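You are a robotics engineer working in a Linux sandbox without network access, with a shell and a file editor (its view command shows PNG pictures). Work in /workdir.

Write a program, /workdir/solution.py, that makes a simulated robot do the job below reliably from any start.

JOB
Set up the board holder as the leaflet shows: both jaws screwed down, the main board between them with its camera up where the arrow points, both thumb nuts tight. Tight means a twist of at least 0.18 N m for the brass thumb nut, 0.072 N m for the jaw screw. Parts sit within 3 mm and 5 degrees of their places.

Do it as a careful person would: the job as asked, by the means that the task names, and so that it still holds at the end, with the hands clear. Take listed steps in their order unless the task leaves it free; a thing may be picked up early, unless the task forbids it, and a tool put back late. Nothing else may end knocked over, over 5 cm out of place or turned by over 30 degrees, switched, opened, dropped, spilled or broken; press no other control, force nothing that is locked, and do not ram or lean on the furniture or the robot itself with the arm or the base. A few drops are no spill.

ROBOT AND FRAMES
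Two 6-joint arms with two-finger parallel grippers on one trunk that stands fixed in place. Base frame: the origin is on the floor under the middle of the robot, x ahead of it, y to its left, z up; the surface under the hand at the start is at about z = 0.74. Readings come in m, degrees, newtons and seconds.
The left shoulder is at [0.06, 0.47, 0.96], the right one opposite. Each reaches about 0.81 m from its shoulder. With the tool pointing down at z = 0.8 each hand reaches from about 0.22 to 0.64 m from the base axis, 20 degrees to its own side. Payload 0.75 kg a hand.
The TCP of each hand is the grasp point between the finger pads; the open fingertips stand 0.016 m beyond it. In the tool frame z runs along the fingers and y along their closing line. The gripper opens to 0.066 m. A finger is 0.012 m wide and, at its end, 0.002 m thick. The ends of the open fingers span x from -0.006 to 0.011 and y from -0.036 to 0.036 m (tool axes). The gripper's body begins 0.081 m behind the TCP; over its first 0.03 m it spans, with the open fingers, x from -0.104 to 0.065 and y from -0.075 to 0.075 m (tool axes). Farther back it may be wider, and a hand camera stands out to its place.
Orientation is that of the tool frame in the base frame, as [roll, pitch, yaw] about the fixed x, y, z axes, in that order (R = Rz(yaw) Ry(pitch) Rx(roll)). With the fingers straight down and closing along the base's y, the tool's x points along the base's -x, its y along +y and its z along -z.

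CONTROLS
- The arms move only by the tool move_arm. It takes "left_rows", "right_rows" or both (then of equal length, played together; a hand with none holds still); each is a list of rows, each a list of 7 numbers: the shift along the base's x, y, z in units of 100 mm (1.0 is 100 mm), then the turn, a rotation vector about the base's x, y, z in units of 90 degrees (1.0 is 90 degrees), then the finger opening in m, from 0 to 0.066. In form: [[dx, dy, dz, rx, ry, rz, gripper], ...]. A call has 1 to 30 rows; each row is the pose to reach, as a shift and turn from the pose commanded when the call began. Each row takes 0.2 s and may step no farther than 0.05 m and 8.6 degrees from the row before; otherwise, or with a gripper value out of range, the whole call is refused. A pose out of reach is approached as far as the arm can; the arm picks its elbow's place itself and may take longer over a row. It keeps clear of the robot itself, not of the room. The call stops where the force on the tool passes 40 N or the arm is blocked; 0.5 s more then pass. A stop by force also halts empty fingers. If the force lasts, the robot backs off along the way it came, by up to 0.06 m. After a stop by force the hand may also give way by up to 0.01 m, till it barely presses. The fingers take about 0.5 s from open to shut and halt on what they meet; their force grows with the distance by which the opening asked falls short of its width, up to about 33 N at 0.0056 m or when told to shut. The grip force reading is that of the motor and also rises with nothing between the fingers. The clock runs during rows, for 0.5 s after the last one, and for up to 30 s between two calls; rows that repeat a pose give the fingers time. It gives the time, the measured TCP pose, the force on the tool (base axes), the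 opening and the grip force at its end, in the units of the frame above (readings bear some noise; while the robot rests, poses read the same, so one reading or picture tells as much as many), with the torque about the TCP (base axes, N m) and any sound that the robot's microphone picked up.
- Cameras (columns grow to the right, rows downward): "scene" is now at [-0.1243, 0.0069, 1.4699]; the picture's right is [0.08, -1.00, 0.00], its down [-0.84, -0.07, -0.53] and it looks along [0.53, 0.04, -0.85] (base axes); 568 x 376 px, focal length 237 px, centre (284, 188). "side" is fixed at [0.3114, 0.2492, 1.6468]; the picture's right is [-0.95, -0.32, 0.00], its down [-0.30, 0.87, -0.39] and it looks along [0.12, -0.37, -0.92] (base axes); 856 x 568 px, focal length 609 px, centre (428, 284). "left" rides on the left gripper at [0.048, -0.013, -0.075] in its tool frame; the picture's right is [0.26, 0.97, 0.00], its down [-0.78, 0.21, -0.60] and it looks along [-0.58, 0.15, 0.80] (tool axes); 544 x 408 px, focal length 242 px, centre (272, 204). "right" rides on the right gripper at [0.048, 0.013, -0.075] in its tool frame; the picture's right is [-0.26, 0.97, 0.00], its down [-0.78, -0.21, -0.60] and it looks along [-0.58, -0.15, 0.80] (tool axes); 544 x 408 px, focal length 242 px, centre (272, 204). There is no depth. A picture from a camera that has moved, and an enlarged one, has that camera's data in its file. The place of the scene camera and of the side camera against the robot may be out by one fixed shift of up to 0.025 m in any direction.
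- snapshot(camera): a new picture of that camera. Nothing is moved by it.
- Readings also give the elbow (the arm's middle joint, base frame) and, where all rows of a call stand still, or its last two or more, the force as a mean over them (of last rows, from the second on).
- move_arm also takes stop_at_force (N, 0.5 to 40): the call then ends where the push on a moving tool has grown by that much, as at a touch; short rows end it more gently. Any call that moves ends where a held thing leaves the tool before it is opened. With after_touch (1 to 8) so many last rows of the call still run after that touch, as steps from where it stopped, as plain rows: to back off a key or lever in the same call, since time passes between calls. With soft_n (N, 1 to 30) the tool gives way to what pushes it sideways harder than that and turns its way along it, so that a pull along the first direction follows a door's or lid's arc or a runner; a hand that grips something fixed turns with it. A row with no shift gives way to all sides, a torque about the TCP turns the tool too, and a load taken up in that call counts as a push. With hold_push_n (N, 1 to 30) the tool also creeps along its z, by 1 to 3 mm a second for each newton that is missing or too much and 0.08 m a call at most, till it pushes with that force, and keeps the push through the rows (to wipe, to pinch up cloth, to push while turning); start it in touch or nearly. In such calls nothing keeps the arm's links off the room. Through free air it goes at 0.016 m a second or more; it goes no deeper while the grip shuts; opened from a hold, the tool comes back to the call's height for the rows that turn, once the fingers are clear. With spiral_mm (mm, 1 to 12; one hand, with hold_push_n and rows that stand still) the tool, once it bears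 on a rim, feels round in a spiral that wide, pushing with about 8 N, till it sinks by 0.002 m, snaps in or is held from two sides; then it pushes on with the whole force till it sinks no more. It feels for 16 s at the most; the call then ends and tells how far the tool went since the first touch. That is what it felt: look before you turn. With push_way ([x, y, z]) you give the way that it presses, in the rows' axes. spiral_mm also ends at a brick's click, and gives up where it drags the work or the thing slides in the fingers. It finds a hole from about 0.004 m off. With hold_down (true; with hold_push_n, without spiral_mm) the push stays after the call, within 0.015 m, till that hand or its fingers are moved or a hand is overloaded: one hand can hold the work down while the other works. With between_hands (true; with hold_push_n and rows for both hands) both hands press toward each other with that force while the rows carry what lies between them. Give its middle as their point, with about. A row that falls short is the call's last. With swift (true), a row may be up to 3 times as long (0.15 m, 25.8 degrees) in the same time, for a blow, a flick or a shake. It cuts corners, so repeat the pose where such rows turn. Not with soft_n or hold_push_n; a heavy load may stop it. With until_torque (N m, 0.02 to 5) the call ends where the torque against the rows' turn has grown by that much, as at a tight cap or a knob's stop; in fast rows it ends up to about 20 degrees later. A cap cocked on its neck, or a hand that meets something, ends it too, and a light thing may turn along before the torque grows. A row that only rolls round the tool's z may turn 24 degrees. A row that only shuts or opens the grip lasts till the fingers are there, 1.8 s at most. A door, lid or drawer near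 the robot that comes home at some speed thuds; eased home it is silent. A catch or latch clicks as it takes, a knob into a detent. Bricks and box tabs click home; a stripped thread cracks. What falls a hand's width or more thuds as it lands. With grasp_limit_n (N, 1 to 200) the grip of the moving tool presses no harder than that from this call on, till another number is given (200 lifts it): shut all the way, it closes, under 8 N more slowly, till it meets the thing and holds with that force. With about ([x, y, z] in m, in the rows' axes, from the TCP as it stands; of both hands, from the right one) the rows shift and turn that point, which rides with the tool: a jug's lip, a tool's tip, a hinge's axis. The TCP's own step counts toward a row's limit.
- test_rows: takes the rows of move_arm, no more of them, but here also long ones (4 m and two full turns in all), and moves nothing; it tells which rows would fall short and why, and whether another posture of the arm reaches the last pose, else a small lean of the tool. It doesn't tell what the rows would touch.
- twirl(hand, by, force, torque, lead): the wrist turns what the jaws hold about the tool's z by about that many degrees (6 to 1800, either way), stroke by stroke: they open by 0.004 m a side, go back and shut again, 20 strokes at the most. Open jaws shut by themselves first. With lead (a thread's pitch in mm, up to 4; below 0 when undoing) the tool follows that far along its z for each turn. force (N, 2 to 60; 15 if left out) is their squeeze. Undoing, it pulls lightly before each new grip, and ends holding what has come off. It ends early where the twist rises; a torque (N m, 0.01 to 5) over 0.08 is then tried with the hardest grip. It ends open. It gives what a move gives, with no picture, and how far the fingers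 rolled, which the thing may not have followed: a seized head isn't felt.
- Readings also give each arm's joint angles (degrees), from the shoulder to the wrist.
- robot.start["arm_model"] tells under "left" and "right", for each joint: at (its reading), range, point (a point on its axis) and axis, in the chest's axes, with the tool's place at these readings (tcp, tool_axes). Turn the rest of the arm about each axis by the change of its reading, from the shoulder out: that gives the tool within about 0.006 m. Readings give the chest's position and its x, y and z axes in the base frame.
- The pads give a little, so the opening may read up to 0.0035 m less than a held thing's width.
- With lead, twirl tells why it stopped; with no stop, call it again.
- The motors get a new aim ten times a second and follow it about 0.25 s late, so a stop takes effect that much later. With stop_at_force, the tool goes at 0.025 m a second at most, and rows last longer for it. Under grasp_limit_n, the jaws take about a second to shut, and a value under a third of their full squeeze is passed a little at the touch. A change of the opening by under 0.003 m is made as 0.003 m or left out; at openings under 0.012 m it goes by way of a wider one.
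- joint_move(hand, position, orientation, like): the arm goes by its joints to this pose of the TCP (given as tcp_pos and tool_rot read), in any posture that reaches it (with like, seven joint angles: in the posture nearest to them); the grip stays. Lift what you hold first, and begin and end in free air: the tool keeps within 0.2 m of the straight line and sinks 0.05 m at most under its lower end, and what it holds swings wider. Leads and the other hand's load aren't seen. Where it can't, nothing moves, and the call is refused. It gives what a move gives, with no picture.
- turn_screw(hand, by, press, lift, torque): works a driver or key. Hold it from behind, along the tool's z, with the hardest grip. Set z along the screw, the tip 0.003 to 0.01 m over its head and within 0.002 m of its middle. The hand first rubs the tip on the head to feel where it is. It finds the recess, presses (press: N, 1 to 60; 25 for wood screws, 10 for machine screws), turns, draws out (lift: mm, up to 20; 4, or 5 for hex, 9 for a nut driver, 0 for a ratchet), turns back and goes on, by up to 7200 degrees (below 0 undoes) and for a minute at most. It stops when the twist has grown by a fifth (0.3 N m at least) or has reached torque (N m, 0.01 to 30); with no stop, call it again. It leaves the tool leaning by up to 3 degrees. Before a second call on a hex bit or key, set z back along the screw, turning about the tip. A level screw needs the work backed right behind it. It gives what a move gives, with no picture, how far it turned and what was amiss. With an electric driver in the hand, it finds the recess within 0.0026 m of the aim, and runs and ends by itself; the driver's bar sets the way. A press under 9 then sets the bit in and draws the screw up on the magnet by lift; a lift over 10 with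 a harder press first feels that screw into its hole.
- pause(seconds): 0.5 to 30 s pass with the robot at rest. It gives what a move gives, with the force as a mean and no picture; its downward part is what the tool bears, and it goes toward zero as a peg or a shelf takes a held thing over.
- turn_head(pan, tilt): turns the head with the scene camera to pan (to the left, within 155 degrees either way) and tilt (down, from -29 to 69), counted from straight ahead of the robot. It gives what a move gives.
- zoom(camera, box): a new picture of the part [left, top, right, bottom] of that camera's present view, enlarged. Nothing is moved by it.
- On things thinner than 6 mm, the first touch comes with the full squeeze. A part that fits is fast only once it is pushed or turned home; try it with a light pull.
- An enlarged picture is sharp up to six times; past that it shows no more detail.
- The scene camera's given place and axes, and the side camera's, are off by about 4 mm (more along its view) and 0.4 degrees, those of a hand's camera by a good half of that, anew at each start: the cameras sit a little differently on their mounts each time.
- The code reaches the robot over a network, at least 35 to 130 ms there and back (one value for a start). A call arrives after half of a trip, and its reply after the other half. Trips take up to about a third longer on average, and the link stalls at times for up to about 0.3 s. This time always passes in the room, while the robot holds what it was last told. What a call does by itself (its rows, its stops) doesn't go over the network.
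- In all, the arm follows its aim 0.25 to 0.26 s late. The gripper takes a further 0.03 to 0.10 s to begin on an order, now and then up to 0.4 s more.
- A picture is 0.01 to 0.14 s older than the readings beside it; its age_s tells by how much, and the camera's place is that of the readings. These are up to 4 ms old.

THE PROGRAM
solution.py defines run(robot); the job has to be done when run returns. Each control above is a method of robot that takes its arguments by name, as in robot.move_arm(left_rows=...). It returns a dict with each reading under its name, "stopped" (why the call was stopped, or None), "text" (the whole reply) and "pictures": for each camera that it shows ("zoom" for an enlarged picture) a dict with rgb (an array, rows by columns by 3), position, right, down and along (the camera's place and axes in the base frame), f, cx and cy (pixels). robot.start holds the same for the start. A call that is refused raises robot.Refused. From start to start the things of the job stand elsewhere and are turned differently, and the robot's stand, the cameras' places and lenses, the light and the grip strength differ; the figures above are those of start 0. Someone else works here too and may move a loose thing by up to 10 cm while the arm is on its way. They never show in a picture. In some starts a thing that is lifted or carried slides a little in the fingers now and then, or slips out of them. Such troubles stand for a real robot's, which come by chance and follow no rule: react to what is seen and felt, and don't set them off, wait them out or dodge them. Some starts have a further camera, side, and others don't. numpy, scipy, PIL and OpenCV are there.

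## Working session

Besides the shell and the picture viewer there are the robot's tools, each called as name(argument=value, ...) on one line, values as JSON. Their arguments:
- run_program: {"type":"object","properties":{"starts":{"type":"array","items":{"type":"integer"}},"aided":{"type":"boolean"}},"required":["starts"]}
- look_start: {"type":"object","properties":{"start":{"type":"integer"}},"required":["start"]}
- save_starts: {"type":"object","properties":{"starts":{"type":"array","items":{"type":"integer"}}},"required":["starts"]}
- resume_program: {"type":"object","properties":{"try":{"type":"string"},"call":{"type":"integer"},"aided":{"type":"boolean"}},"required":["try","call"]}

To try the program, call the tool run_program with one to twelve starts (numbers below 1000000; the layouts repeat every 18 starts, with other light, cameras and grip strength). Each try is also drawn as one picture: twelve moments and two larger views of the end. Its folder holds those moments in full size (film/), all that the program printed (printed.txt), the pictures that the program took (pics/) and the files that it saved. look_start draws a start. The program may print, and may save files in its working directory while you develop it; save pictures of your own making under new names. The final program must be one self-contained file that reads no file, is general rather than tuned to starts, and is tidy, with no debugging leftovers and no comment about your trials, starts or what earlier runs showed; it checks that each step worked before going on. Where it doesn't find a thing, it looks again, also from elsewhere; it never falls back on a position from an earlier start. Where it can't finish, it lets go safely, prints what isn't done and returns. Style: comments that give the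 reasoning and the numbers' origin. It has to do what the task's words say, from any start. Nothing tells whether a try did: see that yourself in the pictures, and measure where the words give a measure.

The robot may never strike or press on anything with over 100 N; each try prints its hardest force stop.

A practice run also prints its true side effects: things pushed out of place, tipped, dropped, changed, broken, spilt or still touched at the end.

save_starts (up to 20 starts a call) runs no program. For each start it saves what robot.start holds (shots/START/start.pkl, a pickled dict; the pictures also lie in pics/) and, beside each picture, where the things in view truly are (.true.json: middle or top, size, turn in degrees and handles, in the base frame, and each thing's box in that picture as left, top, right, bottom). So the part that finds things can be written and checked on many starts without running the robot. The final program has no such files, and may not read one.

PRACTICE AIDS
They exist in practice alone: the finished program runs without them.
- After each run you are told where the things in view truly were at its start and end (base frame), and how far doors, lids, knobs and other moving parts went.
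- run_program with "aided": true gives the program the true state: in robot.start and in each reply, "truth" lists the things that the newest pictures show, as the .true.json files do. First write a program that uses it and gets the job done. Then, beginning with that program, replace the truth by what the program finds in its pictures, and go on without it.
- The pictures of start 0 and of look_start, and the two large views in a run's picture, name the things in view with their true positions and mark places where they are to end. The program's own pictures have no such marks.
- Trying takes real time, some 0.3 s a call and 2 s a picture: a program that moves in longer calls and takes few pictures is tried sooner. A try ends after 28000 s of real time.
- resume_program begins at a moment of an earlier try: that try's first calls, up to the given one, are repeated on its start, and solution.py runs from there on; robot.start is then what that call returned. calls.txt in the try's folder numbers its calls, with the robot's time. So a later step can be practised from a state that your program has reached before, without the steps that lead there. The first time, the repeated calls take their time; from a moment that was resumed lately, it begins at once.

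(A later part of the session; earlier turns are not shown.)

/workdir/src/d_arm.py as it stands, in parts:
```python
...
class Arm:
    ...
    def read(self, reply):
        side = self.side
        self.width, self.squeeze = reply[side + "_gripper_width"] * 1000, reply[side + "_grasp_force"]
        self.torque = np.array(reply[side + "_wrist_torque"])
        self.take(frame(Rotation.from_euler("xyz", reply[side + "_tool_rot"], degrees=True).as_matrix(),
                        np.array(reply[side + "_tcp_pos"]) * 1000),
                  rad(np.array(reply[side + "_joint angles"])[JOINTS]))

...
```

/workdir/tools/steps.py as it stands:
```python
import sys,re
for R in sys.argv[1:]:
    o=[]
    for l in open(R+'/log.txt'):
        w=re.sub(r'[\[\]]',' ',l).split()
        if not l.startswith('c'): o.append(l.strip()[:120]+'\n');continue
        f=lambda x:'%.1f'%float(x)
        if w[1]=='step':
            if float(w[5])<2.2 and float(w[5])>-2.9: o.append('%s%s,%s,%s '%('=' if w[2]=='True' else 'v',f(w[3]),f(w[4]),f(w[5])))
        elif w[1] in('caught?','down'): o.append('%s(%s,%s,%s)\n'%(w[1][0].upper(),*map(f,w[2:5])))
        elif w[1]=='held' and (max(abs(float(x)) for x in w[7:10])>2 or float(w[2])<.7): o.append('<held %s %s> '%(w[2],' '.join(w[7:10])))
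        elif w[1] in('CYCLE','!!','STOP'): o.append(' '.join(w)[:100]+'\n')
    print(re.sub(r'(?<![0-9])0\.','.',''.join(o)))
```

```bash
cd /workdir && awk '$1=="c1174",$1=="c1767"' runs/058_start16/log.txt | grep -E "stroke|gauge" | cut -c1-100 | sed 's/stroke //; s/False/F/; s/True/T/' | awk 'NR>8 && NR<75' | sed 's/^c[0-9]* //; s/\.\([0-9]\)[0-9]/.\1/g' | paste - - | cut -c1-170
```

```text
F 180.3 [1.6 0.2 1.7] 27.0 26.9 	gauge 0.8 [0.1 -0.0 0.5 0.3 0.0 -0.0] #110
F 179.8 [0.0 1.2 0.9] 26.9 26.4 	F 179.9 [1.2 -0.2 1.4] 26.4 26.4 
gauge 0.8 [0.0 0.0 -0.4 0.4 0.2 0.0] #111	F 180.2 [-0.1 -0.2 -0.9] 26.4 26.4 
F 179.7 [-0.6 -0.0 -0.0] 26.4 26.4 	gauge 0.8 [0.0 0.0 -0.0 0.4 0.3 -0.0] #112
F 180.1 [0.1 -1.4 0.2] 26.4 26.4 	F 179.8 [1.8 0.2 1.1] 26.4 26.4 
gauge 0.8 [0.2 -0.1 0.1 0.3 0.1 0.0] #113	F 180.1 [1.1 1.2 1.1] 26.4 26.4 
gauge 0.9 [0.1 -0.1 -0.2 0.4 0.2 -0.0] #114	T 40.3 [2.1 0.2 1.4] 27.0 27.0 
T 39.6 [0.2 -0.4 0.7] 26.4 26.4 	T 40.2 [-0.5 1.6 -1.1] 26.9 26.9 
T 40.2 [-0.2 0.0 -0.8] 26.9 26.9 	T 39.9 [-0.6 0.0 -0.7] 26.4 26.4 
T 37.9 [0.2 -0.1 0.9] 26.9 26.4 	T 19.8 [-1.0 1.2 -2.0] 26.7 26.4 : the torque grew by t
T 38.6 [-0.2 0.3 -0.2] 27.0 27.0 	T 37.6 [1.9 -1.6 3.4] 26.7 26.9 
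T 3.1 [1.0 1.0 -0.3] 26.7 26.9 : the torque grew by t	T 38.3 [-1.6 -0.6 1.4] 26.7 27.0 
T 38.8 [-0.0 0.8 0.7] 26.7 27.0 	T 26.3 [-1.1 -0.5 -0.6] 26.7 26.2 : the torque grew by t
T 39.2 [2.1 1.1 -0.3] 26.6 27.0 	T 38.1 [1.9 0.0 0.9] 26.6 26.9 
T 38.9 [0.4 0.1 0.1] 26.6 27.0 	T 38.8 [1.2 0.5 1.8] 26.6 27.0 
T 30.1 [-1.2 0.1 -3.8] 26.6 26.6 : the torque grew by t	T 38.2 [1.4 0.2 -0.2] 26.6 27.0 
T 37.9 [-0.0 0.1 -0.3] 26.6 27.0 	T 39.0 [1.6 1.4 1.9] 26.6 27.0 
T 1.9 [-2.0 -0.6 -0.4] 26.6 26.7 : the torque grew by t	T 38.2 [-1.4 -0.1 0.4] 26.6 27.0 
T 38.1 [-0.2 -2.3 3.3] 26.4 27.0 	gauge 0.9 [-0.2 0.0 -0.5 -0.3 -0.3 -0.0] #115
gauge 0.9 [0.2 -0.2 -0.3 0.1 0.2 -0.0] #116	F 10.7 [-0.0 0.2 0.8] 26.9 26.6 : the torque grew by t
gauge 0.9 [0.1 -0.2 -0.8 0.5 0.2 -0.0] #117	T 4.1 [2.0 1.6 0.5] 26.4 26.7 : the torque grew by t
T 37.7 [-0.7 0.7 -0.3] 26.6 27.0 	T 38.6 [2.1 1.6 0.5] 26.4 26.9 
T 1.8 [0.6 2.3 -4.0] 26.4 26.6 : the torque grew by t	T 38.2 [-0.2 -0.5 1.0] 26.4 26.9 
T 37.9 [-0.3 -2.6 3.0] 26.4 26.7 	T 38.1 [1.6 -1.5 2.5] 26.4 26.9 
T 3.5 [-0.2 -0.3 0.1] 26.4 26.6 : the torque grew by t	T 37.9 [-1.9 -0.4 0.8] 26.4 26.9 
T 37.9 [0.3 -0.8 0.8] 26.4 26.9 	T 38.0 [-0.4 0.3 1.1] 26.4 26.9 
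T 38.0 [1.3 -0.4 1.5] 26.4 26.9 	T 37.7 [1.6 -0.7 1.6] 26.4 26.9 
T 37.9 [1.5 0.6 1.0] 26.4 26.7 	T 37.2 [1.6 1.4 1.9] 26.4 26.6 
T 5.5 [0.1 0.1 0.6] 26.4 26.6 : the torque grew by t	T 37.7 [-1.5 0.4 0.5] 26.4 26.7 
T 6.7 [-2.7 0.4 -3.5] 26.2 26.4 : the torque grew by t	T 37.0 [-1.2 -0.3 1.7] 26.4 26.6 
T 36.8 [0.3 -2.1 4.0] 26.4 26.6 	T 37.8 [0.6 -0.7 2.3] 26.6 26.6 
T 6.2 [-1.0 0.3 -1.5] 26.6 26.6 : the torque grew by t	T 36.8 [-0.3 0.8 -0.6] 26.6 26.6 
T 37.2 [1.4 1.2 0.8] 26.6 26.6 	gauge 0.9 [-0.1 0.0 -0.7 -0.1 -0.2 -0.0] #118
```

```bash
cd /workdir && python tools/steps.py runs/058_start16 | sed -n '7,12p' | cut -c1-260; echo; python - <<'E'
import re
L=open('/workdir/runs/058_start16/log.txt').read().split('\n')
a=[i for i,l in enumerate(L) if '== put' in l][4]
o=[]
for l in L[a:a+120]:
    w=re.sub(r'[\[\]]',' ',l).split();f=lambda x:'%.1f'%float(x)
    if w[1]=='step' and float(w[5])<2.2: o.append('%s%s,%s,%s '%('=' if w[2]=='True' else 'v',f(w[3]),f(w[4]),f(w[5])))
    elif w[1] in('stop','caught?','down'): o.append('%s(%s,%s,%s)%s'%(w[1][0].upper(),*map(f,w[2:5]),'\n'*(w[1]!='stop')))
    if w[1]=='down':break
print(re.sub(r'(?<![0-9])0\.','.',''.join(o)))
E
```

```text
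=-1.3,3.3,1.9 =-.7,1.9,1.6 v.2,.4,.6 v.3,.3,.7 v.3,.2,.6 C(1.4,-1.7,.3)
=-1.0,1.7,1.0 v-.8,2.0,-1.3 v.8,.6,-1.4 v.4,.6,-2.3 v.4,.6,-2.4 v.4,.6,-2.5 C(-.8,-.1,-6.2)
D(-1.8,1.7,-7.3)
v.4,-.1,1.8 =1.4,.5,2.0 v-.5,.1,1.7 v-.9,.0,1.7 v-.8,.1,1.6 v-.7,.2,1.6 v-.4,.4,1.6 v.5,1.0,1.4 v-.3,.1,1.4 v.6,.7,1.6 v.9,.8,1.6 v.7,.6,1.6 v.6,.5,1.6 v.6,.5,1.6 v.5,.4,1.5 v.3,.3,2.0 v.3,.2,1.7 v.4,.3,1.5 v.5,.3,1.5 v.6,.3,1.5 v.7,.4,1.5 v1.0,.7,1.3 =.0,-4.8
=-.3,1.5,.4 =1.0,.4,.4 =.5,-1.0,.2 =.4,-.9,.1 C(-.3,-2.1,.1)
v-.4,.1,1.0 =-1.1,.3,.3 =.3,-.6,.1 =.4,-.7,.1 =1.4,-1.3,.1 C(.6,-2.3,.2)

=-2.5,1.6,.7 =-.9,.3,.3 =-.8,.3,.3 =.8,-.8,.4 S(1.3,-.6,.3)C(.7,-2.1,.2)
=-.3,1.5,.4 =1.0,.4,.4 =.5,-1.0,.2 =.4,-.9,.1 S(.3,-.9,-.1)C(-.3,-2.1,.1)
v-.4,.1,1.0 =-1.1,.3,.3 =.3,-.6,.1 =.4,-.7,.1 =1.4,-1.3,.1 S(1.1,-.8,.1)C(.6,-2.3,.2)
=-1.0,.8,.9 v-.4,.0,.9 v-.3,.1,.5 v.3,-.4,.5 S(1.2,-1.3,.2)C(.8,-2.9,.1)
=.5,1.1,1.0 =-1.2,1.0,.8 =.6,-.3,-.2 =.6,-.3,-.2 S(-.2,-.2,-.2)C(-.7,-1.8,.0)
=.1,-.6,1.1 =1.3,.4,1.1 v-.1,.2,.7 =-1.4,.9,-.6 v-.8,.2,-2.0 S(.3,.5,-3.3)C(.2,-.5,-2.6)
v-.7,-1.0,-2.6 v.6,.5,-2.6 v.5,.3,-3.1 v1.0,.1,-3.1 v-1.1,1.5,-5.6 D(.7,-.5,-6.9)
```

```bash
cd /workdir && ls && wc -l src/*.py && cat solution.py && cat hook.py && cat build.py && cat dev.py
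```

```text
__pycache__
build.py
dev.py
final.py
hook.py
pics
resume.txt
runs
shots
solution.py
src
start0
tools
xl.py
  133 src/a_geom.py
  228 src/b_edges.py
  130 src/c_parts.py
  250 src/d_arm.py
  110 src/e_bench.py
  232 src/f_survey.py
  242 src/g_plan.py
  397 src/h_hands.py
  169 src/i_job.py
 1891 total
exec(open('/workdir/hook.py').read())
"""development logging and checkpoints around the source parts"""
exec(open('/workdir/dev.py').read())
import traceback
_n=[0];_log=open('log.txt','w');_t0=time.time();_calls=[0,0.0]
def _fmt(w):
    if isinstance(w,np.ndarray) and w.shape==(6,): w=w*[1,1,1,57.3,57.3,57.3]
    if isinstance(w,np.ndarray): return '['+' '.join('%.2f'%x if abs(w).max()<.9 else '%.1f'%x for x in w.ravel())+']'
    if isinstance(w,(float,np.floating)): return '%.2f'%w
    if isinstance(w,(list,tuple)): return '('+' '.join(map(_fmt,w))+')'
    return str(w)[:300]
def _note(self,*words,view=None,things=()):
    if words[0]=='survey': words=('survey',' '.join('%s(%d,%d,%d)'%(n[-3:],*p) for n,p in words[1]))
    line=' '.join(map(_fmt,words))
    if view is not None:
        _n[0]+=1;line+=' #%d'%_n[0]
        im=draw(view,[(t.shape,inv(view.camera)@p,self.hiders(view,t)) for t,p in things],text='%d %s'%(_n[0],words[0]))
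        Image.fromarray(im).save('d%03d.jpg'%_n[0],quality=88)
    _log.write('c%d %s\n'%(_calls[0],line));_log.flush()
Planner.note=_note
_call=Bench.call
def call(self,control,**a):
    r=_call(self,control,**a);_calls[0]+=1;_calls[1]=r.get('clock',_calls[1]);globals()['LAST']=r
    if r.get('stopped') and 'torque' not in r['stopped']: _note(self,'STOP',r['stopped'])
    if 'truth' in r: globals()['TRUTH']=r['truth']
    return r
Bench.call=call
_reg=Bench.register
def register(self,view,span=0):
    old=view.arm.pose;g=_reg(self,view,span);self.note('reg',view.arm.side[0],g,gap(view.arm.pose,old),HL(view.arm.pose),**({} if g else dict(view=view,things=[(self.holder,self.holder.pose)])));return g
Bench.register=register
def _save(self,name,args):
    dump('ck%d_%s.pkl'%(_calls[0],name),(self,name,args,_calls[0]),self.robot)
def _wrap(name):
    f=getattr(Job,name)
    def g(self,*a,**k):
        self.note('==',name,*[x.side if isinstance(x,Arm) else x.shape.name if isinstance(x,Thing) else x.name if isinstance(x,Shape) else HL(a[1].pose@x.pose) if isinstance(x,Grasp) else x.pose[:3,3] if isinstance(x,Seat) else x for x in a],'t=%d/%d'%(_calls[1],time.time()-_t0))
        if name in('mount','put','tighten'): _save(self,name,a)
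        try: return f(self,*a,**k)
        except Trouble as e: self.note('!!',name,e);raise
    setattr(Job,name,g)
for _m in('mount','pick','put','tighten','calibrate','sits','scan'): _wrap(_m)
_run=run
def run(robot):
    try:
        if robot.start.get('clock',1)==0: _run(robot)
        else:
            path=open('/workdir/resume.txt').read().strip()
            job,name,args,_calls[0]=undump(path,robot)
            if os.path.exists('/workdir/probe.py'):
                exec(open('/workdir/probe.py').read(),globals());probe(job,*args)
            else:
                if name=='tighten': job.tighten(*args);job.todo.pop(0)
                job.finish()
    except BaseException: s=traceback.format_exc();_log.write(s);print(s[-350:])
    _log.write('end t=%d/%d\n'%(_calls[1],time.time()-_t0));_log.flush()
"""concatenates src into one file without the logging calls"""
import glob,re,sys
s=''.join(open(f).read().strip('\n')+'\n\n\n' for f in sorted(glob.glob('/workdir/src/[a-y]_*.py'))).rstrip('\n')+'\n'
s=s.replace('''
    def note(self, *words, **more):
        pass
''','')
s=''.join(l for l in s.splitlines(True) if not re.match(r'\s*(self\.|hands\.|self\.hands\.)note\(',l) and not l.rstrip().endswith('#dbg'))
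assert 'note(' not in s
compile(s,'solution','exec');open(sys.argv[1] if len(sys.argv)>1 else '/workdir/final.py','w').write(s);print(len(s.splitlines()),'lines')
"""loads the source parts for offline work"""
import glob,pickle,sys,os,time,json
for _f in sorted(glob.glob('/workdir/src/[a-y]_*.py')): exec(compile(open(_f).read(),_f,'exec'))
from PIL import Image
np.set_printoptions(precision=2,suppress=True,linewidth=200)
def draw(view,items,sc=1,crop=None,text=''):
    im=cv2.resize(np.clip(view.rgb,0,255).astype(np.uint8),None,fx=sc,fy=sc,interpolation=cv2.INTER_CUBIC)
    for it in items:
        shape,pose=it[:2];others=it[2] if len(it)>2 else ()
        gr=max(1,shape.rough*view.f/norm(pose[:3,3]));fd=find_edges(view,shape,pose,round(2*gr),others)
        if fd is None: continue
        off=misfit(view,pose,fd)[0]
        for u,o in zip(view.pixel(carry(pose,fd[0][:,:3])),off):
            cv2.circle(im,tuple(((u*sc-.5)*16).astype(int)),14,(0,255,0) if abs(o)<gr else (255,0,0),-1,cv2.LINE_AA,4)
    if crop is not None: im=im[int(crop[1]*sc):int(crop[3]*sc),int(crop[0]*sc):int(crop[2]*sc)].copy()
    cv2.putText(im,text,(4,14),0,.5,(255,0,255),1)
    return im
def sheet(ims,cols,out='/tmp/a.png'):
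    h=max(i.shape[0] for i in ims);w=max(i.shape[1] for i in ims)
    M=np.zeros((h*((len(ims)+cols-1)//cols),w*cols,3),np.uint8)
    for k,i in enumerate(ims): M[k//cols*h:k//cols*h+i.shape[0],k%cols*w:k%cols*w+i.shape[1]]=i
    Image.fromarray(M).save(out)
def loadpic(path):
    p=json.load(open(path[:-4]+'.json'));p={k:np.array(v) if isinstance(v,list) else v for k,v in p.items()}
    p['rgb']=np.array(Image.open(path).convert('RGB'));return p
def rectify(view,pose,xs,ys,z,res):
    X,Y=np.meshgrid(np.arange(xs[0],xs[1],1/res),np.arange(ys[1],ys[0],-1/res))
    return np.clip(view.colour(view.pixel(carry(pose,np.stack([X,Y,X*0+z],-1)))),0,255).astype(np.uint8)
LAY={0:(486,-28),1:(387,-78),2:(387,-78),9:(387,-78),3:(536,25),5:(536,25),17:(536,25),4:(537,-127),6:(436,22),7:(536,-78),14:(536,-78),8:(437,-78),10:(437,-28),11:(586,-78),15:(586,-78),12:(486,-77),13:(536,-28),16:(486,73)}
def P6(T): return np.r_[T[:3,3],deg(yaw_of(T)),deg(tilt_of(T))].round(1)
def G6(A,B): return (gap(A,B)*[1,1,1,57.3,57.3,57.3]).round(2)
def tip_at(p,heading,lean):
    R=posture(heading,lean);return frame(R,np.asarray(p)-R@TIP)
def txt(r): return [l for l in r['text'].split('\n') if not l.startswith(('left','right','clock','chest','head'))]
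def HL(T):
    y=T[:3,1];h=np.arctan2(-y[0],y[1]);return '(h%d l%d)'%(deg(h),deg(np.arctan2(T[:3,2]@[np.cos(h),np.sin(h),0],-T[2,2])))
def dump(path,obj,robot):
    names={id(v):k for k,v in globals().items() if isinstance(v,(Shape,type)) and getattr(v,'__module__','')==Shape.__module__}
    names[id(robot)]='robot'
    class P(pickle.Pickler):
        def persistent_id(s,o): return ('view',0,o.f,o.c,o.told,o.size) if isinstance(o,View) else names.get(id(o))
    with open(path,'wb') as f: P(f).dump(obj)
def undump(path,robot=None):
    class U(pickle.Unpickler):
        def persistent_load(s,n):
            if isinstance(n,tuple):
                v=View.__new__(View);v.f,v.c,v.told,v.size=n[2:];v.arm=None;v.blockers=[];v.rgb=None;return v
            return robot if n=='robot' else globals()[n]
    return U(open(path,'rb')).load()
```

```bash
cd /workdir && cat src/a_geom.py src/d_arm.py
```

```text
import functools

import cv2
import numpy as np
from scipy.spatial import ConvexHull
from scipy.spatial.transform import Rotation

# ----------------------------------------------------------------------------------------------
# Geometry. Lengths are in mm throughout, angles in radians unless a name says degrees.
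# ----------------------------------------------------------------------------------------------

UP = np.array([0.0, 0.0, 1.0])
rad, deg, norm = np.radians, np.degrees, np.linalg.norm


class Trouble(Exception):
    """A step went wrong."""


def unit(v):
    return np.asarray(v, float) / (norm(v, axis=-1, keepdims=True) + 1e-12)


def exp(w):
    return cv2.Rodrigues(np.asarray(w, float))[0]


def log(R):
    return Rotation.from_matrix(R).as_rotvec()


def frame(R=np.eye(3), p=(0, 0, 0)):
    T = np.eye(4)
    T[:3, :3], T[:3, 3] = R, p
    return T


def shift(x=0.0, y=0.0, z=0.0):
    return frame(p=(x, y, z))


def flat(x, y, z, yaw):
    return frame(exp(UP * yaw), (x, y, z))


def inv(T):
    return frame(T[:3, :3].T, -T[:3, :3].T @ T[:3, 3])


def carry(T, P):
    return np.asarray(P, float) @ T[:3, :3].T + T[:3, 3]


def yaw_of(T):
    return np.arctan2(T[1, 0], T[0, 0])


def tilt_of(T):
    return np.arccos(np.clip(T[2, 2], -1, 1))


def wrap(a, period=2 * np.pi):
    return (a + period / 2) % period - period / 2


def nudge(T, d):
    """T shifted by d[:3] and turned about its own origin by d[3:], both in the outer axes."""
    return frame(exp(d[3:]) @ T[:3, :3], T[:3, 3] + d[:3])


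def swung(T, turn, point):
    """T turned by a rotation vector about a point, both in the outer axes."""
    return frame(exp(turn), point) @ shift(*-np.asarray(point)) @ T


def gap(A, B):
    """The nudge that takes B to A."""
    return np.r_[A[:3, 3] - B[:3, 3], log(A[:3, :3] @ B[:3, :3].T)]


def about(a, b):
    """Turns a small nudge told about the point a into the same one told about b."""
    M = np.eye(6)
    M[:3, 3:] = np.cross(np.eye(3), b - a).T
    return M


def ring(x, y, z, r, n=12):
    a = np.arange(n) * 2 * np.pi / n
    return np.c_[x + r * np.cos(a), y + r * np.sin(a), np.full(n, float(z))]


def corners(xs, ys, zs):
    return np.array([[x, y, z] for x in xs for y in ys for z in zs], float)


class Solid:
    """A convex body, for telling what it hides and how near something comes to it."""

    def __init__(self, points):
        self.points = np.asarray(points, float)
        self.planes = np.unique(ConvexHull(self.points).equations.round(5), axis=0)
        self.middle = self.points.mean(0)
        self.radius = norm(self.points - self.middle, axis=1).max()

    def cloud(self):
        """Points along its edges, 5 mm apart at most."""
        pairs = {tuple(sorted(face[[i, i - 1]])) for face in ConvexHull(self.points).simplices for i in range(3)}
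        return np.vstack([np.linspace(*self.points[[a, b]], int(norm(self.points[a] - self.points[b]) / 5) + 2)
                          for a, b in pairs])

    def hides(self, eye, P, grow):
        a = self.planes[:, :3] @ eye + self.planes[:, 3] - grow
        b = P @ self.planes[:, :3].T + self.planes[:, 3] - grow
        t = a / np.where(np.abs(a - b) < 1e-9, 1e-9, a - b)
        enter = np.where((a > 0) & (b <= 0), t, 0).max(1)
        leave = np.where((a <= 0) & (b > 0), t, 1).min(1)
        return (enter < leave) & ~((a > 0) & (b > 0)).any(1)

    def distance(self, P):
        return (P @ self.planes[:, :3].T + self.planes[:, 3]).max(-1)


def clearance(solids, A, others, B, enough=15.0):
    """The least distance between two sets of solids at the poses A and B, up to enough."""
    M, least = inv(B) @ A, enough
    for a in solids:
        middle = carry(M, a.middle)
        for b in others:
            if norm(middle - b.middle) - b.radius - a.radius < least and b.distance(middle) - a.radius < least:
                least = min(least, b.distance(carry(M, a.cloud)).min(), a.distance(carry(inv(M), b.cloud)).min())
    return least
# ----------------------------------------------------------------------------------------------
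# An arm: where its hand truly is, and how to get it somewhere in spite of the joints' friction
# ----------------------------------------------------------------------------------------------

JOINTS = [0, 1, 3, 4, 5, 6]   # of the seven readings, the third belongs to no joint
OPEN = 66.0
WRIST = np.array([0.0, 0.0, -200.0])   # where the wrist's axes meet, in the tool frame
STRAIGHTEST = 12.0                     # degrees of bend that the elbow always keeps


def short(value, enough, scale):
    """A cost that grows with the square of what a value lacks."""
    return (max(0.0, enough - value) / scale) ** 2


def posture(heading, lean):
    """Tool axes for fingers that lean from straight down toward the heading and close across it."""
    return exp(UP * heading) @ exp([0, -lean, 0]) @ np.diag([-1.0, 1.0, -1.0])


def between(A, B, mm=30.0, degrees=7.0):
    """Poses along the straight way from A to B, without A."""
    d = gap(B, A)
    n = int(np.ceil(max(norm(d[:3]) / mm, deg(norm(d[3:])) / degrees, 1e-6)))
    return [nudge(A, d * (k + 1) / n) for k in range(n)]


class Arm:
    """The readings come from the motors and miss the true hand by some mm and degrees. A Kalman
    filter learns that from each picture of the holder. Its state: six joint offsets, the shoulder's
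    mounting, the hand's mounting, and a remainder that holds only near the present posture."""

    PRIOR = np.r_[rad([2.0] * 6), 15, 15, 3, rad([0.7, 0.7, 1.5]), [2.0] * 3, rad([0.4] * 3),
                  0.5, 0.5, 0.8, rad([0.15] * 3)]

    def __init__(self, bench, side):
        self.bench, self.side, self.sign, start = bench, side, 1 if side == "left" else -1, bench.robot.start
        model, chest = start["arm_model"][side], np.array(start["chest position"])
        self.zero = rad(np.array(model["at"])[JOINTS])
        self.limits = rad(np.array(model["range"])[JOINTS])
        self.points = (np.array(model["point"])[JOINTS] + chest) * 1000
        self.axes = unit(np.array(model["axis"])[JOINTS])
        self.end = frame(Rotation.from_matrix(np.array(model["tool_axes"]).T).as_matrix(),
                         (np.array(model["tcp"]) + chest) * 1000)
        self.shoulder = self.points[1]
        self.upper, self.fore = norm(self.points[2] - self.shoulder), norm(carry(self.end, WRIST) - self.points[2])
        self.crank = np.arccos(unit(self.points[2] - self.shoulder)[2]) - self.zero[1]   # of the upper arm
        self.x, self.P = np.zeros(24), np.diag(self.PRIOR ** 2)
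        self.grip, self.opening, self.held, self.q, self.parked, self.calibrated = OPEN, OPEN, None, None, False, False
        self.read(start)
        self.goal, self.lag = self.q, np.zeros(6)   # the angles last asked for; the aim's lead on them
        self.commanded = posture(yaw_of(self.told) + np.pi, 0)   # the hands begin straight down
        self.lens = View(start["pictures"][side])
        self.eye = self.told_eye = inv(self.told) @ self.lens.told   # the camera in the tool frame

    def chain(self, q):
        T, axes, points = np.eye(4), [], []
        for axis, point, angle in zip(self.axes, self.points, q - self.zero):
            axes.append(T[:3, :3] @ axis)
            points.append(T[:3, :3] @ point + T[:3, 3])
            R = exp(axis * angle)
            T = T @ frame(R, point - R @ point)
        T = T @ self.end
        return T, np.c_[np.cross(axes, T[:3, 3] - points), axes].T

    def truly(self, q):
        T, J = self.chain(q + self.x[:6])
        return nudge(self.mount @ T @ self.hand, self.x[18:]), J

    def outline(self, T):
        """The joint angles for T in closed form, elbow up and wrist bent down; None if too far."""
        T = inv(self.mount) @ nudge(T, -self.x[18:]) @ inv(self.hand)
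        x, y, z = carry(T, WRIST) - self.shoulder
        cosine = (x * x + y * y + z * z - self.upper ** 2 - self.fore ** 2) / (2 * self.upper * self.fore)
        if abs(cosine) > np.cos(rad(STRAIGHTEST)):
            return None
        waist, bend = np.arctan2(y, x), np.arccos(cosine)
        rise = np.arctan2(np.hypot(x, y), z) - np.arctan2(self.fore * np.sin(bend), self.upper + self.fore * cosine)
        M = (exp(UP * waist) @ exp([0, rise + bend, 0])).T @ T[:3, :3]
        way = self.axes[0, 2]
        return np.array([way * waist, rise - self.crank, bend + self.crank, way * np.arctan2(M[1, 2], M[0, 2]),
                         np.arccos(np.clip(M[2, 2], -1, 1)), way * np.arctan2(M[2, 1], -M[2, 0])]) - self.x[:6]

    def strain(self, q):
        """What a posture costs: nothing well inside the arm's range, endless beyond it."""
        if q is None:
            return np.inf
        spare = deg(np.minimum(q - self.limits[:, 0], self.limits[:, 1] - q))
        bend, forearm, pitch = deg([q[2] + self.x[2] - self.crank, q[3], q[4]])
        if spare[1] < 1.5 or spare[3:].min() < 6 or pitch < 18 or abs(forearm) > 115:
            return np.inf
        return (short(spare[1], 7, 4) + short(spare[3:].min(), 20, 12) + short(bend, 36, 14)
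                + short(pitch, 40, 16) + 0.5 * (forearm / 90) ** 2)

    @staticmethod
    def solve(forward, T, q):
        for _ in range(12):
            F, J = forward(q)
            miss = gap(T, F)
            if norm(miss[:3]) < 0.02 and norm(miss[3:]) < 1e-4:
                break
            step = np.linalg.lstsq(J, miss, rcond=1e-6)[0]
            q = q + step * min(1, 0.2 / np.abs(step).max())
        return q

    def joints(self, T):
        """The joint angles that truly put the hand at T; at the end of the reach it leans a little."""
        tip = carry(T, TIP)
        axis = unit(np.cross(T[:3, 2], tip - self.shoulder))
        for lean in rad(np.arange(0, 8, 0.1)):
            leaning = swung(T, axis * lean, tip)
            q = self.outline(leaning)
            if q is not None and (np.abs(np.clip(q, *self.limits.T) - q) < 0.02).all():
                return self.solve(self.truly, leaning, q)
        raise Trouble("a pose is out of the %s arm's reach" % self.side)

    def read(self, reply):
        side = self.side
        self.width, self.squeeze = reply[side + "_gripper_width"] * 1000, reply[side + "_grasp_force"]
        self.torque = np.array(reply[side + "_wrist_torque"])
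        self.take(frame(Rotation.from_euler("xyz", reply[side + "_tool_rot"], degrees=True).as_matrix(),
                        np.array(reply[side + "_tcp_pos"]) * 1000),
                  rad(np.array(reply[side + "_joint angles"])[JOINTS]))

    def take(self, told, angles):
        # The pose is read more finely than the angles are, so the angles are taken from it.
        q = self.solve(self.chain, told, angles)
        if self.q is not None:
            keep = np.exp(-deg(norm(q - self.q)) / 40)
            self.x[18:] *= keep
            self.P[18:] *= keep
            self.P[:, 18:] *= keep
            self.P[18:, 18:] += np.diag(self.PRIOR[18:] ** 2) * (1 - keep ** 2)
        self.told, self.q = told, q
        self.update()

    def update(self):
        self.mount = nudge(shift(*self.shoulder), self.x[6:12]) @ shift(*-self.shoulder)
        self.hand = nudge(np.eye(4), self.x[12:18])
        self.pose = self.truly(self.q)[0]
        if self.held:
            self.held.pose = self.pose @ self.hold

    def sensitivity(self, point):
        """How the state moves and turns the hand, told about a point."""
        T, J = self.truly(self.q)
        H = np.hstack([J, about(self.shoulder, T[:3, 3]), np.kron(np.eye(2), T[:3, :3]), np.eye(6)])
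        return about(T[:3, 3], point) @ H

    def learn(self, seen, place):
        """Takes in the fit of a thing whose place is known."""
        x0 = self.x.copy()
        for _ in range(2):
            camera = self.pose @ self.eye
            turn = np.kron(np.eye(2), camera[:3, :3])
            noise = turn @ np.linalg.inv(seen.info + spread(30, 0.5)) @ turn.T
            H = self.sensitivity(place[:3, 3])
            gain = self.P @ H.T @ np.linalg.inv(H @ self.P @ H.T + noise)
            self.x = x0 + gain @ (gap(place, camera @ seen.pose) + H @ (self.x - x0))
            self.update()
        self.P = self.P - gain @ H @ self.P

    def play(self, q):
        """Friction holds a joint still while its aim moves within this half width, as measured by
        small steps to and fro. The shoulder's grows with the load, that is with the reach."""
        reach = norm((carry(self.chain(q)[0], WRIST) - self.shoulder)[:2])
        return rad([0.17, 0.00195 * reach, 0.4, 0.05, 0.15, 0.13])

    def send(self, aims, grips, **options):
        """Sends the motors' aims as rows, filled in so that none steps too far. Rows count from
        the commanded pose, which the hand sags from; that sag is kept, turning with the waist."""
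        aim, steps = self.goal + self.lag, []
        start = last = frame(self.commanded, self.chain(aim)[0][:3, 3])
        sag, waist = log(self.commanded @ self.chain(aim)[0][:3, :3].T), aim[0]

        def command(q):
            return nudge(self.chain(q)[0], np.r_[0, 0, 0, exp(self.axes[0] * (q[0] - waist)) @ sag])

        for to, grip in zip(aims, np.broadcast_to(self.grip if grips is None else grips, len(aims))):
            d = gap(command(to), last)
            n = int(max(norm(d[:3]) / 45, deg(norm(d[3:])) / 8)) + 1
            steps += [(command(aim + (to - aim) * (k + 1) / n), grip) for k in range(n)]
            aim, last = to, steps[-1][0]
        for k in range(0, len(steps), 30):
            rows = [[*(gap(T, start) / np.repeat([100, np.pi / 2], 3)), grip / 1000] for T, grip in steps[k:k + 30]]
            start, self.grip = steps[k:k + 30][-1]
            reply = self.bench.call("move_arm", **{self.side + "_rows": np.array(rows).tolist()}, **options)
            self.commanded = (self.told if reply["stopped"] else start)[:3, :3]
            if reply["stopped"]:
                break
        return reply

    def drive(self, angles, grips=None, pressing=False, **options):
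        """One call through these joint angles. A joint that turns back has its aim taken across its
        play. In free air the move starts from where the arm is; when pressing, from where it was
        last sent, since what it falls short by is then the push."""
        if not pressing:
            self.goal = self.q
        q, lag, aims = self.goal, self.lag, []
        for to in angles:
            moves = ((to - q) * lag > 0) | (np.abs(to - q) > rad([0.03, 0.08, 0.1, 0.1, 0.1, 0.1]))
            lag = np.where(moves, np.sign(to - q) * self.play(to), lag)
            if not aims and abs(lag[1] - self.lag[1]) > rad(0.3):   # the shoulder would set off late
                aims.append(q + np.r_[self.lag[0], lag[1], self.lag[2:]])
            q = np.where(moves, to, q)
            aims.append(q + lag)
        reply = self.send(aims, grips, **options)
        self.goal, self.lag = (self.q, 0 * lag) if reply["stopped"] else (q, lag)
        return reply

    def pinch(self, grip, **options):
        """Only the fingers move; such a row lasts till they are there."""
        return self.send([self.goal + self.lag], grip, **options)

    def ease(self):
        """Takes the push away, so that the hand doesn't spring when it lets go."""
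        self.send([self.q], None)
        self.goal, self.lag = self.q, 0 * self.lag

    def follow(self, poses, grips=None, pressing=False, **options):
        return self.drive([self.joints(T) for T in poses], grips, pressing, **options)

    def go(self, *stations, grip=None, pressing=False, **options):
        poses = [self.truly(self.goal)[0] if pressing else self.pose]
        for T in stations:
            poses += between(poses[-1], T)
        return self.follow(poses[1:], grip, pressing, **options)

    def creep(self, T, point):
        """A short step that brings this point of the tool to where T has it. Turns of under half a
        degree are left out, as they only stir the joints."""
        if norm(gap(T, self.pose)[3:]) < rad(0.5):
            T = shift(*(carry(T, point) - carry(self.pose, point))) @ self.pose
        return self.go(T)

    def levers(self, point):
        """How each joint moves a point of the tool; and how far it goes aside with each mm that the
        shoulder alone lifts it."""
        T, J = self.truly(self.q)
        J = (about(T[:3, 3], carry(T, point)) @ J)[:3]
        return J, J[:2, 1] / J[2, 1]

    def step(self, point, up, aside=(0, 0)):
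        """Shifts the aim of a point of the tool, whether or not it has followed so far: up by the
        shoulder alone, aside by the wrist alone. In a straight step the wrist would swing out
        wherever the shoulder sticks or something is in the way."""
        J, slant = self.levers(point)
        W = J[:2, 3:5] - np.outer(slant, J[2, 3:5])
        wrist = np.linalg.solve(W.T @ W + 900 * np.eye(2), W.T @ aside)
        return self.drive([self.goal + np.r_[0, up / J[2, 1], 0, wrist, 0]], pressing=True)
```

```bash
cd /workdir && cat src/c_parts.py src/e_bench.py
```

```text
# ----------------------------------------------------------------------------------------------
# The parts and the gripper, measured in close-ups. Each part stands on its own z = 0.
# ----------------------------------------------------------------------------------------------

TABLE = 740.0                  # height of the bench, from the task
PLATE, JAW_HIGH = 13.8, 12.0   # top of the holder's plate; thickness of a jaw
STUD_X, STUD_TOP, HOLE_X = 60.0, 41.0, 88.0
JAW_X = 69.0                   # a seated jaw's middle; its holes lie 9 inward and 19 outward of that
DECK = PLATE + JAW_HIGH        # what the board, the nuts and the screws' heads come to lie on
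BRACKET = 4.0                  # height of the jaws' brackets
NUT_R, NUT_HIGH, NUT_START = 14.0, 13.0, 33.0   # it slides down its stud that far before it bites
SHANK, HEAD, SHANK_R, HEAD_R = 18.0, 4.0, 2.5, 4.5
BLOCK_HIGH, BLOCK_X, BLOCK_SEAT = 16.0, 18.0, 4.4   # the screws' tips stand that high in their block
TIP = np.array([2.5, 0.0, 16.0])   # midway between the fingertips, in the tool frame


def holder_shape():
    """The bolted base, with x along its arrow."""
    s = Shape("holder")
    s.solids.append(Solid(corners((-104, 104), (-45, 45), (0, PLATE))))
    for k in (1, -1):
        side, end = np.array([0, k, 0]), np.array([k, 0, 0])
        # The plate's far edge counts only from over 33 degrees up; lower, the rail hides it.
        for y, z, *edge in ((44.9, PLATE, side, DARK, unit(UP + 0.65 * side), side),
                            (44.9, 0, side - UP, DARK, side), (36.65, 17.8, side, LIGHT),
                            (32.4, 17.8, -side, LIGHT, UP, -side)):
            s.line((-97, k * y, z), (97, k * y, z), *edge, n=50)
        for y0, y1 in ((-45, -14), (14, 45)):
            s.line((k * 103.9, y0, PLATE), (k * 103.9, y1, PLATE), end, DARK, UP, end)
            s.line((k * 103.9, y0, 0), (k * 103.9, y1, 0), end - UP, DARK, end)
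        s.solids.append(Solid(corners((-100, 100), (k * 32, k * 36.6), (PLATE, 17.8))))
        s.circle(k * HOLE_X, 0, PLATE, 2.72, DARK)
        s.post(k * STUD_X, 0, 3, PLATE + 2, STUD_TOP - 2, LIGHT, 8)
        s.circle(k * STUD_X, 0, STUD_TOP, 2, ANY, 10)
        s.box(sorted((k * 103, k * 126)), (-12, 12), (0, 3), DARK, crease=None, foot=False, inset=2)
        s.circle(k * 116, 0, 6.4, 4.55, LIGHT)
    s.patch([(-13.6, -4.6), (0, -4.6), (0, -11), (13.85, 0), (0, 11), (0, 4.6), (-13.6, 4.6)], 14.1, WARM)
    s.patch([(82, -44.5), (98.7, -40.9), (82, -37.3)], 14.1, WARM)
    return s


def jaw_shape():
    """A jaw, with x from its brackets toward its screw hole."""
    s = Shape("jaw", 1.5)
    s.box((-29, 29), (-30, 30), (0, JAW_HIGH), BLUE)
    s.circle(STUD_X - JAW_X, 0, JAW_HIGH, 3.5, DARK, 20)
    s.circle(HOLE_X - JAW_X, 0, JAW_HIGH, 2.9, DARK, 20)
    for k in (1, -1):
        s.solids.append(Solid(corners((-26.5, -15), (k * 15.5, k * 27), (JAW_HIGH, JAW_HIGH + BRACKET))))
    return s


def board_shape():
    """The main board, with x toward its camera: the sheet, two shields, camera, chip and socket."""
    s = Shape("board", 1.5)
    s.box((-50, 50), (-22, 22), (0, 1), GREEN, crease=None, inset=3)
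    for xs, ys, top, kind in (((-30, -8), (-16, 16), 2.4, BARE), ((-4, 14), (-1, 17), 2.4, BARE),
                              ((22, 38), (-8, 8), 4.2, DARK), ((-3, 9), (-17, -6), 1.8, DARK),
                              ((-41, -35), (-12, 12), 1.5, DARK)):
        s.box(xs, ys, (1, top), kind, crease=None, foot=kind == DARK)
    return s


def nut_shape():
    s = Shape("thumb nut", rough=0.5)
    # The knurl's ribs reach the full radius; the rims average 0.42 less.
    s.rim(NUT_HIGH, NUT_R - 0.42, 1, WARM, ANY, 56)
    s.rim(0, NUT_R - 0.42, -1, WARM, None, 56)
    s.post(0, 0, NUT_R - 0.1, 0, NUT_HIGH, WARM, 6)
    s.circle(0, 0, NUT_HIGH, 3.28, ANY, 12)
    return s


def screw_shape():
    """A screw, standing on its tip. Bright steel mirrors its surroundings, so any edge counts."""
    s = Shape("screw", rough=0.15)
    s.post(0, 0, SHANK_R, 0.5, SHANK, ANY, 16)
    s.post(0, 0, HEAD_R, SHANK, SHANK + HEAD - 1, ANY, 3)
    s.rim(SHANK, HEAD_R, -1, ANY, None, 20)
    s.circle(0, 0, SHANK + HEAD - 1, HEAD_R, ANY, 20)   # the foot of the chamfer
    s.circle(0, 0, SHANK + HEAD, 3.65, ANY, 20)         # the flat top, round the recess
    s.circle(0, 0, SHANK + HEAD, 2.87, ANY, 20)
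    s.rim(0.3, SHANK_R - 0.2, -1, ANY, None, 12)
    return s


def block_shape():
    s = Shape("block", 1.5)
    s.box((-35, 35), (-14, 14), (0, BLOCK_HIGH), LIGHT, foot=False)
    return s


def finger_corners(k, opening, z):
    """Section of a finger at z, down to 26 behind its tip. The pads toe in by 5.8 degrees."""
    t = (TIP[2] - z) / 26
    xs, ys = (-2.5 - 9.45 * t, 7.5 + 4.65 * t), opening / 2 + np.array([-0.2 + 2.65 * t, 1.5 + 12.55 * t])
    return np.array([[xs[i], k * ys[j], z] for i, j in ((0, 0), (1, 0), (1, 1), (0, 1))])


def fingers_shape(opening):
    s = Shape()
    for k in (1, -1):
        tip, root = finger_corners(k, opening, TIP[2]), finger_corners(k, opening, -10)
        faces = unit(np.cross(np.roll(tip, -1, 0) - tip, root - tip))
        faces *= np.sign(((tip - np.r_[tip, root].mean(0)) * faces).sum(1))[:, None]
        for i in range(4):
            a, b = faces[i], faces[i - 1]
            s.line(tip[i], root[i], a + b, DARK, a, b, n=24)
            s.line(tip[i], root[i], a + b, DARK, b, a, n=24)
            s.line(tip[i], tip[(i + 1) % 4], UP + a, DARK, a, UP, n=3 if i % 2 else 10)
        s.solids.append(Solid(np.r_[tip, root]))
    return s


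@functools.lru_cache(None)
def gripper(opening):
    """Fingers with their roots, rail, motor and the two camera housings, in the tool frame."""
    solids = []
    for k in (1, -1):
        ys = k * (opening / 2 + np.array([4.5, 25]))
        solids.append(Solid(np.r_[finger_corners(k, opening, TIP[2]), finger_corners(k, opening, -28)]))
        solids.append(Solid(np.r_[finger_corners(k, opening, -26), corners((-28, 27), ys, (-36, -50)),
                                  corners((-20, 20), ys, (-72,))]))
    return solids + [Solid(corners(*box)) for box in (
        ((-24, 24), (-75, 75), (-98, -72)), ((-32, 32), (-30, 30), (-200, -98)),
        ((45, 65), (-24, 24), (-90, -68)), ((-104, -50), (-24, 24), (-125, -81)))]


HOLDER, JAW, BOARD, NUT, SCREW, BLOCK = (make() for make in (
    holder_shape, jaw_shape, board_shape, nut_shape, screw_shape, block_shape))
# ----------------------------------------------------------------------------------------------
# The bench: what lies where, and looking at it
# ----------------------------------------------------------------------------------------------

AGREE = 0.68   # share of a shape's edges that must show; a right fit has 0.75 to 1, a wrong one 0.5


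class Thing:
    def __init__(self, shape, pose, base=None):
        self.shape, self.pose, self.base = shape, pose, base   # base: the thing that it stands in

    @property
    def middle(self):
        return carry(self.pose, self.shape.solids[0].middle)


def reaches(view, mm, distance):
    """Shrinking searches, in pixels, that begin with so many mm at this distance."""
    first = max(4.0, mm * view.f / distance)
    return np.geomspace(first, 2, int(np.log2(first)) + 2).round()


def zoom_box(lens, P, size):
    """The box of a picture that holds so many mm round P (camera axes); None for all of it."""
    scale = np.clip(lens.size[1] / lens.f * P[2] / size, 1, 6)
    half = lens.size / scale / 2
    middle = np.clip(lens.pixel(P), half, lens.size - half)
    return np.r_[middle - half, middle + half].round().astype(int).tolist() if scale > 1.15 else None


class Bench:
    def __init__(self, robot):
        self.robot, self.holder = robot, None
        self.fitted, self.loose, self.clutter = [], [], []   # on the holder; to be fetched; in the way
        self.arms = [Arm(self, side) for side in ("left", "right")]
        self.head, self.head_shift = None, np.eye(4)

    @property
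    def things(self):
        return [self.holder] * bool(self.holder) + self.fitted + self.loose + self.clutter

    def call(self, control, **arguments):
        try:
            reply = getattr(self.robot, control)(**arguments)
        except self.robot.Refused as refusal:
            raise Trouble("a call was refused: %s" % refusal) from None
        for arm in self.arms if "left_tcp_pos" in reply else ():
            arm.read(reply)
        return reply

    def shoot(self, camera, box):
        if box is None:
            return View(self.call("snapshot", camera=camera)["pictures"][camera])
        return View(self.call("zoom", camera=camera, box=box)["pictures"]["zoom"])

    def picture(self, arm, point=None, size=0.0):
        """What a hand's camera sees (or without arm, the head's), enlarged round the point."""
        if arm is None:
            P = carry(inv(self.head_shift @ self.head.told), point)
            view = self.shoot("scene", zoom_box(self.head, P, size))
            view.told = self.head_shift @ view.told
            return view
        view = self.shoot(arm.side, None if point is None else
                          zoom_box(arm.lens, carry(inv(arm.pose @ arm.eye), point), size))
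        arm.take(view.told @ inv(arm.told_eye), arm.q)   # it may have crept since its last move
        view.arm = arm
        # The fingers' roots are modelled too large, to be safe from knocks.
        view.blockers = [(solid, inv(arm.eye), margin)
                         for solid, margin in zip(gripper(round(arm.width)), (0.5, -3, 0.5, -3))]
        return view

    def hiders(self, view, but):
        back = inv(view.camera)
        return [(solid, back @ thing.pose, 1.2) for thing in [self.holder, *self.fitted, *self.loose]
                if thing and thing is not but for solid in thing.shape.solids]

    def register(self, view, span=0):
        """Fits the holder in a hand's picture and teaches the arm by it. Tells whether it fitted."""
        arm, place = view.arm, self.holder.pose
        guess, hiders = inv(view.camera) @ place, self.hiders(view, self.holder)
        H = np.kron(np.eye(2), view.camera[:3, :3].T) @ arm.sensitivity(place[:3, 3])
        prior = guess, np.linalg.inv(4 * H @ arm.P @ H.T)
        if span:
            seen = seek(view, HOLDER, guess, span, prior, hiders)
        else:
            seen = fit(view, HOLDER, guess, reaches(view, 3.0, 110), prior, hiders)
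        good = seen.share > AGREE and seen.count > (50 if span else 25)
        if good:
            arm.learn(seen, place)
        return good

    def match(self, view, thing, mm, turn, wide=0.0, axes=None, pose=None):
        """Fits a thing that lies within about so many mm and radians, along and about these axes,
        of where it is thought to be; with wide, it is first sought that many mm around."""
        back, pose = inv(view.camera), thing.pose if pose is None else pose
        guess, hiders = back @ pose, self.hiders(view, thing)
        axes = back @ (shift(*pose[:3, 3]) if axes is None else axes)
        lever = about(guess[:3, 3], axes[:3, 3])
        prior, distance = (guess, lever.T @ spread(mm, turn, axes[:3, :3]) @ lever), max(guess[2, 3], 60)
        if wide:
            seen = seek(view, thing.shape, guess, min(120, wide * view.f / distance), prior, hiders)
        else:
            seen = fit(view, thing.shape, guess, reaches(view, 1.5 * np.max(mm), distance), prior, hiders)
        seen.view, seen.place, seen.good = view, view.camera @ seen.pose, seen.share > AGREE and seen.count > 20
        return seen

    def recognise(self, view, thing, guesses, mm, turn, axes=None):
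        """The best fit from several guesses at a thing's pose."""
        return max((self.match(view, thing, mm, turn, axes=axes, pose=guess) for guess in guesses),
                   key=lambda seen: seen.share * seen.count)
```

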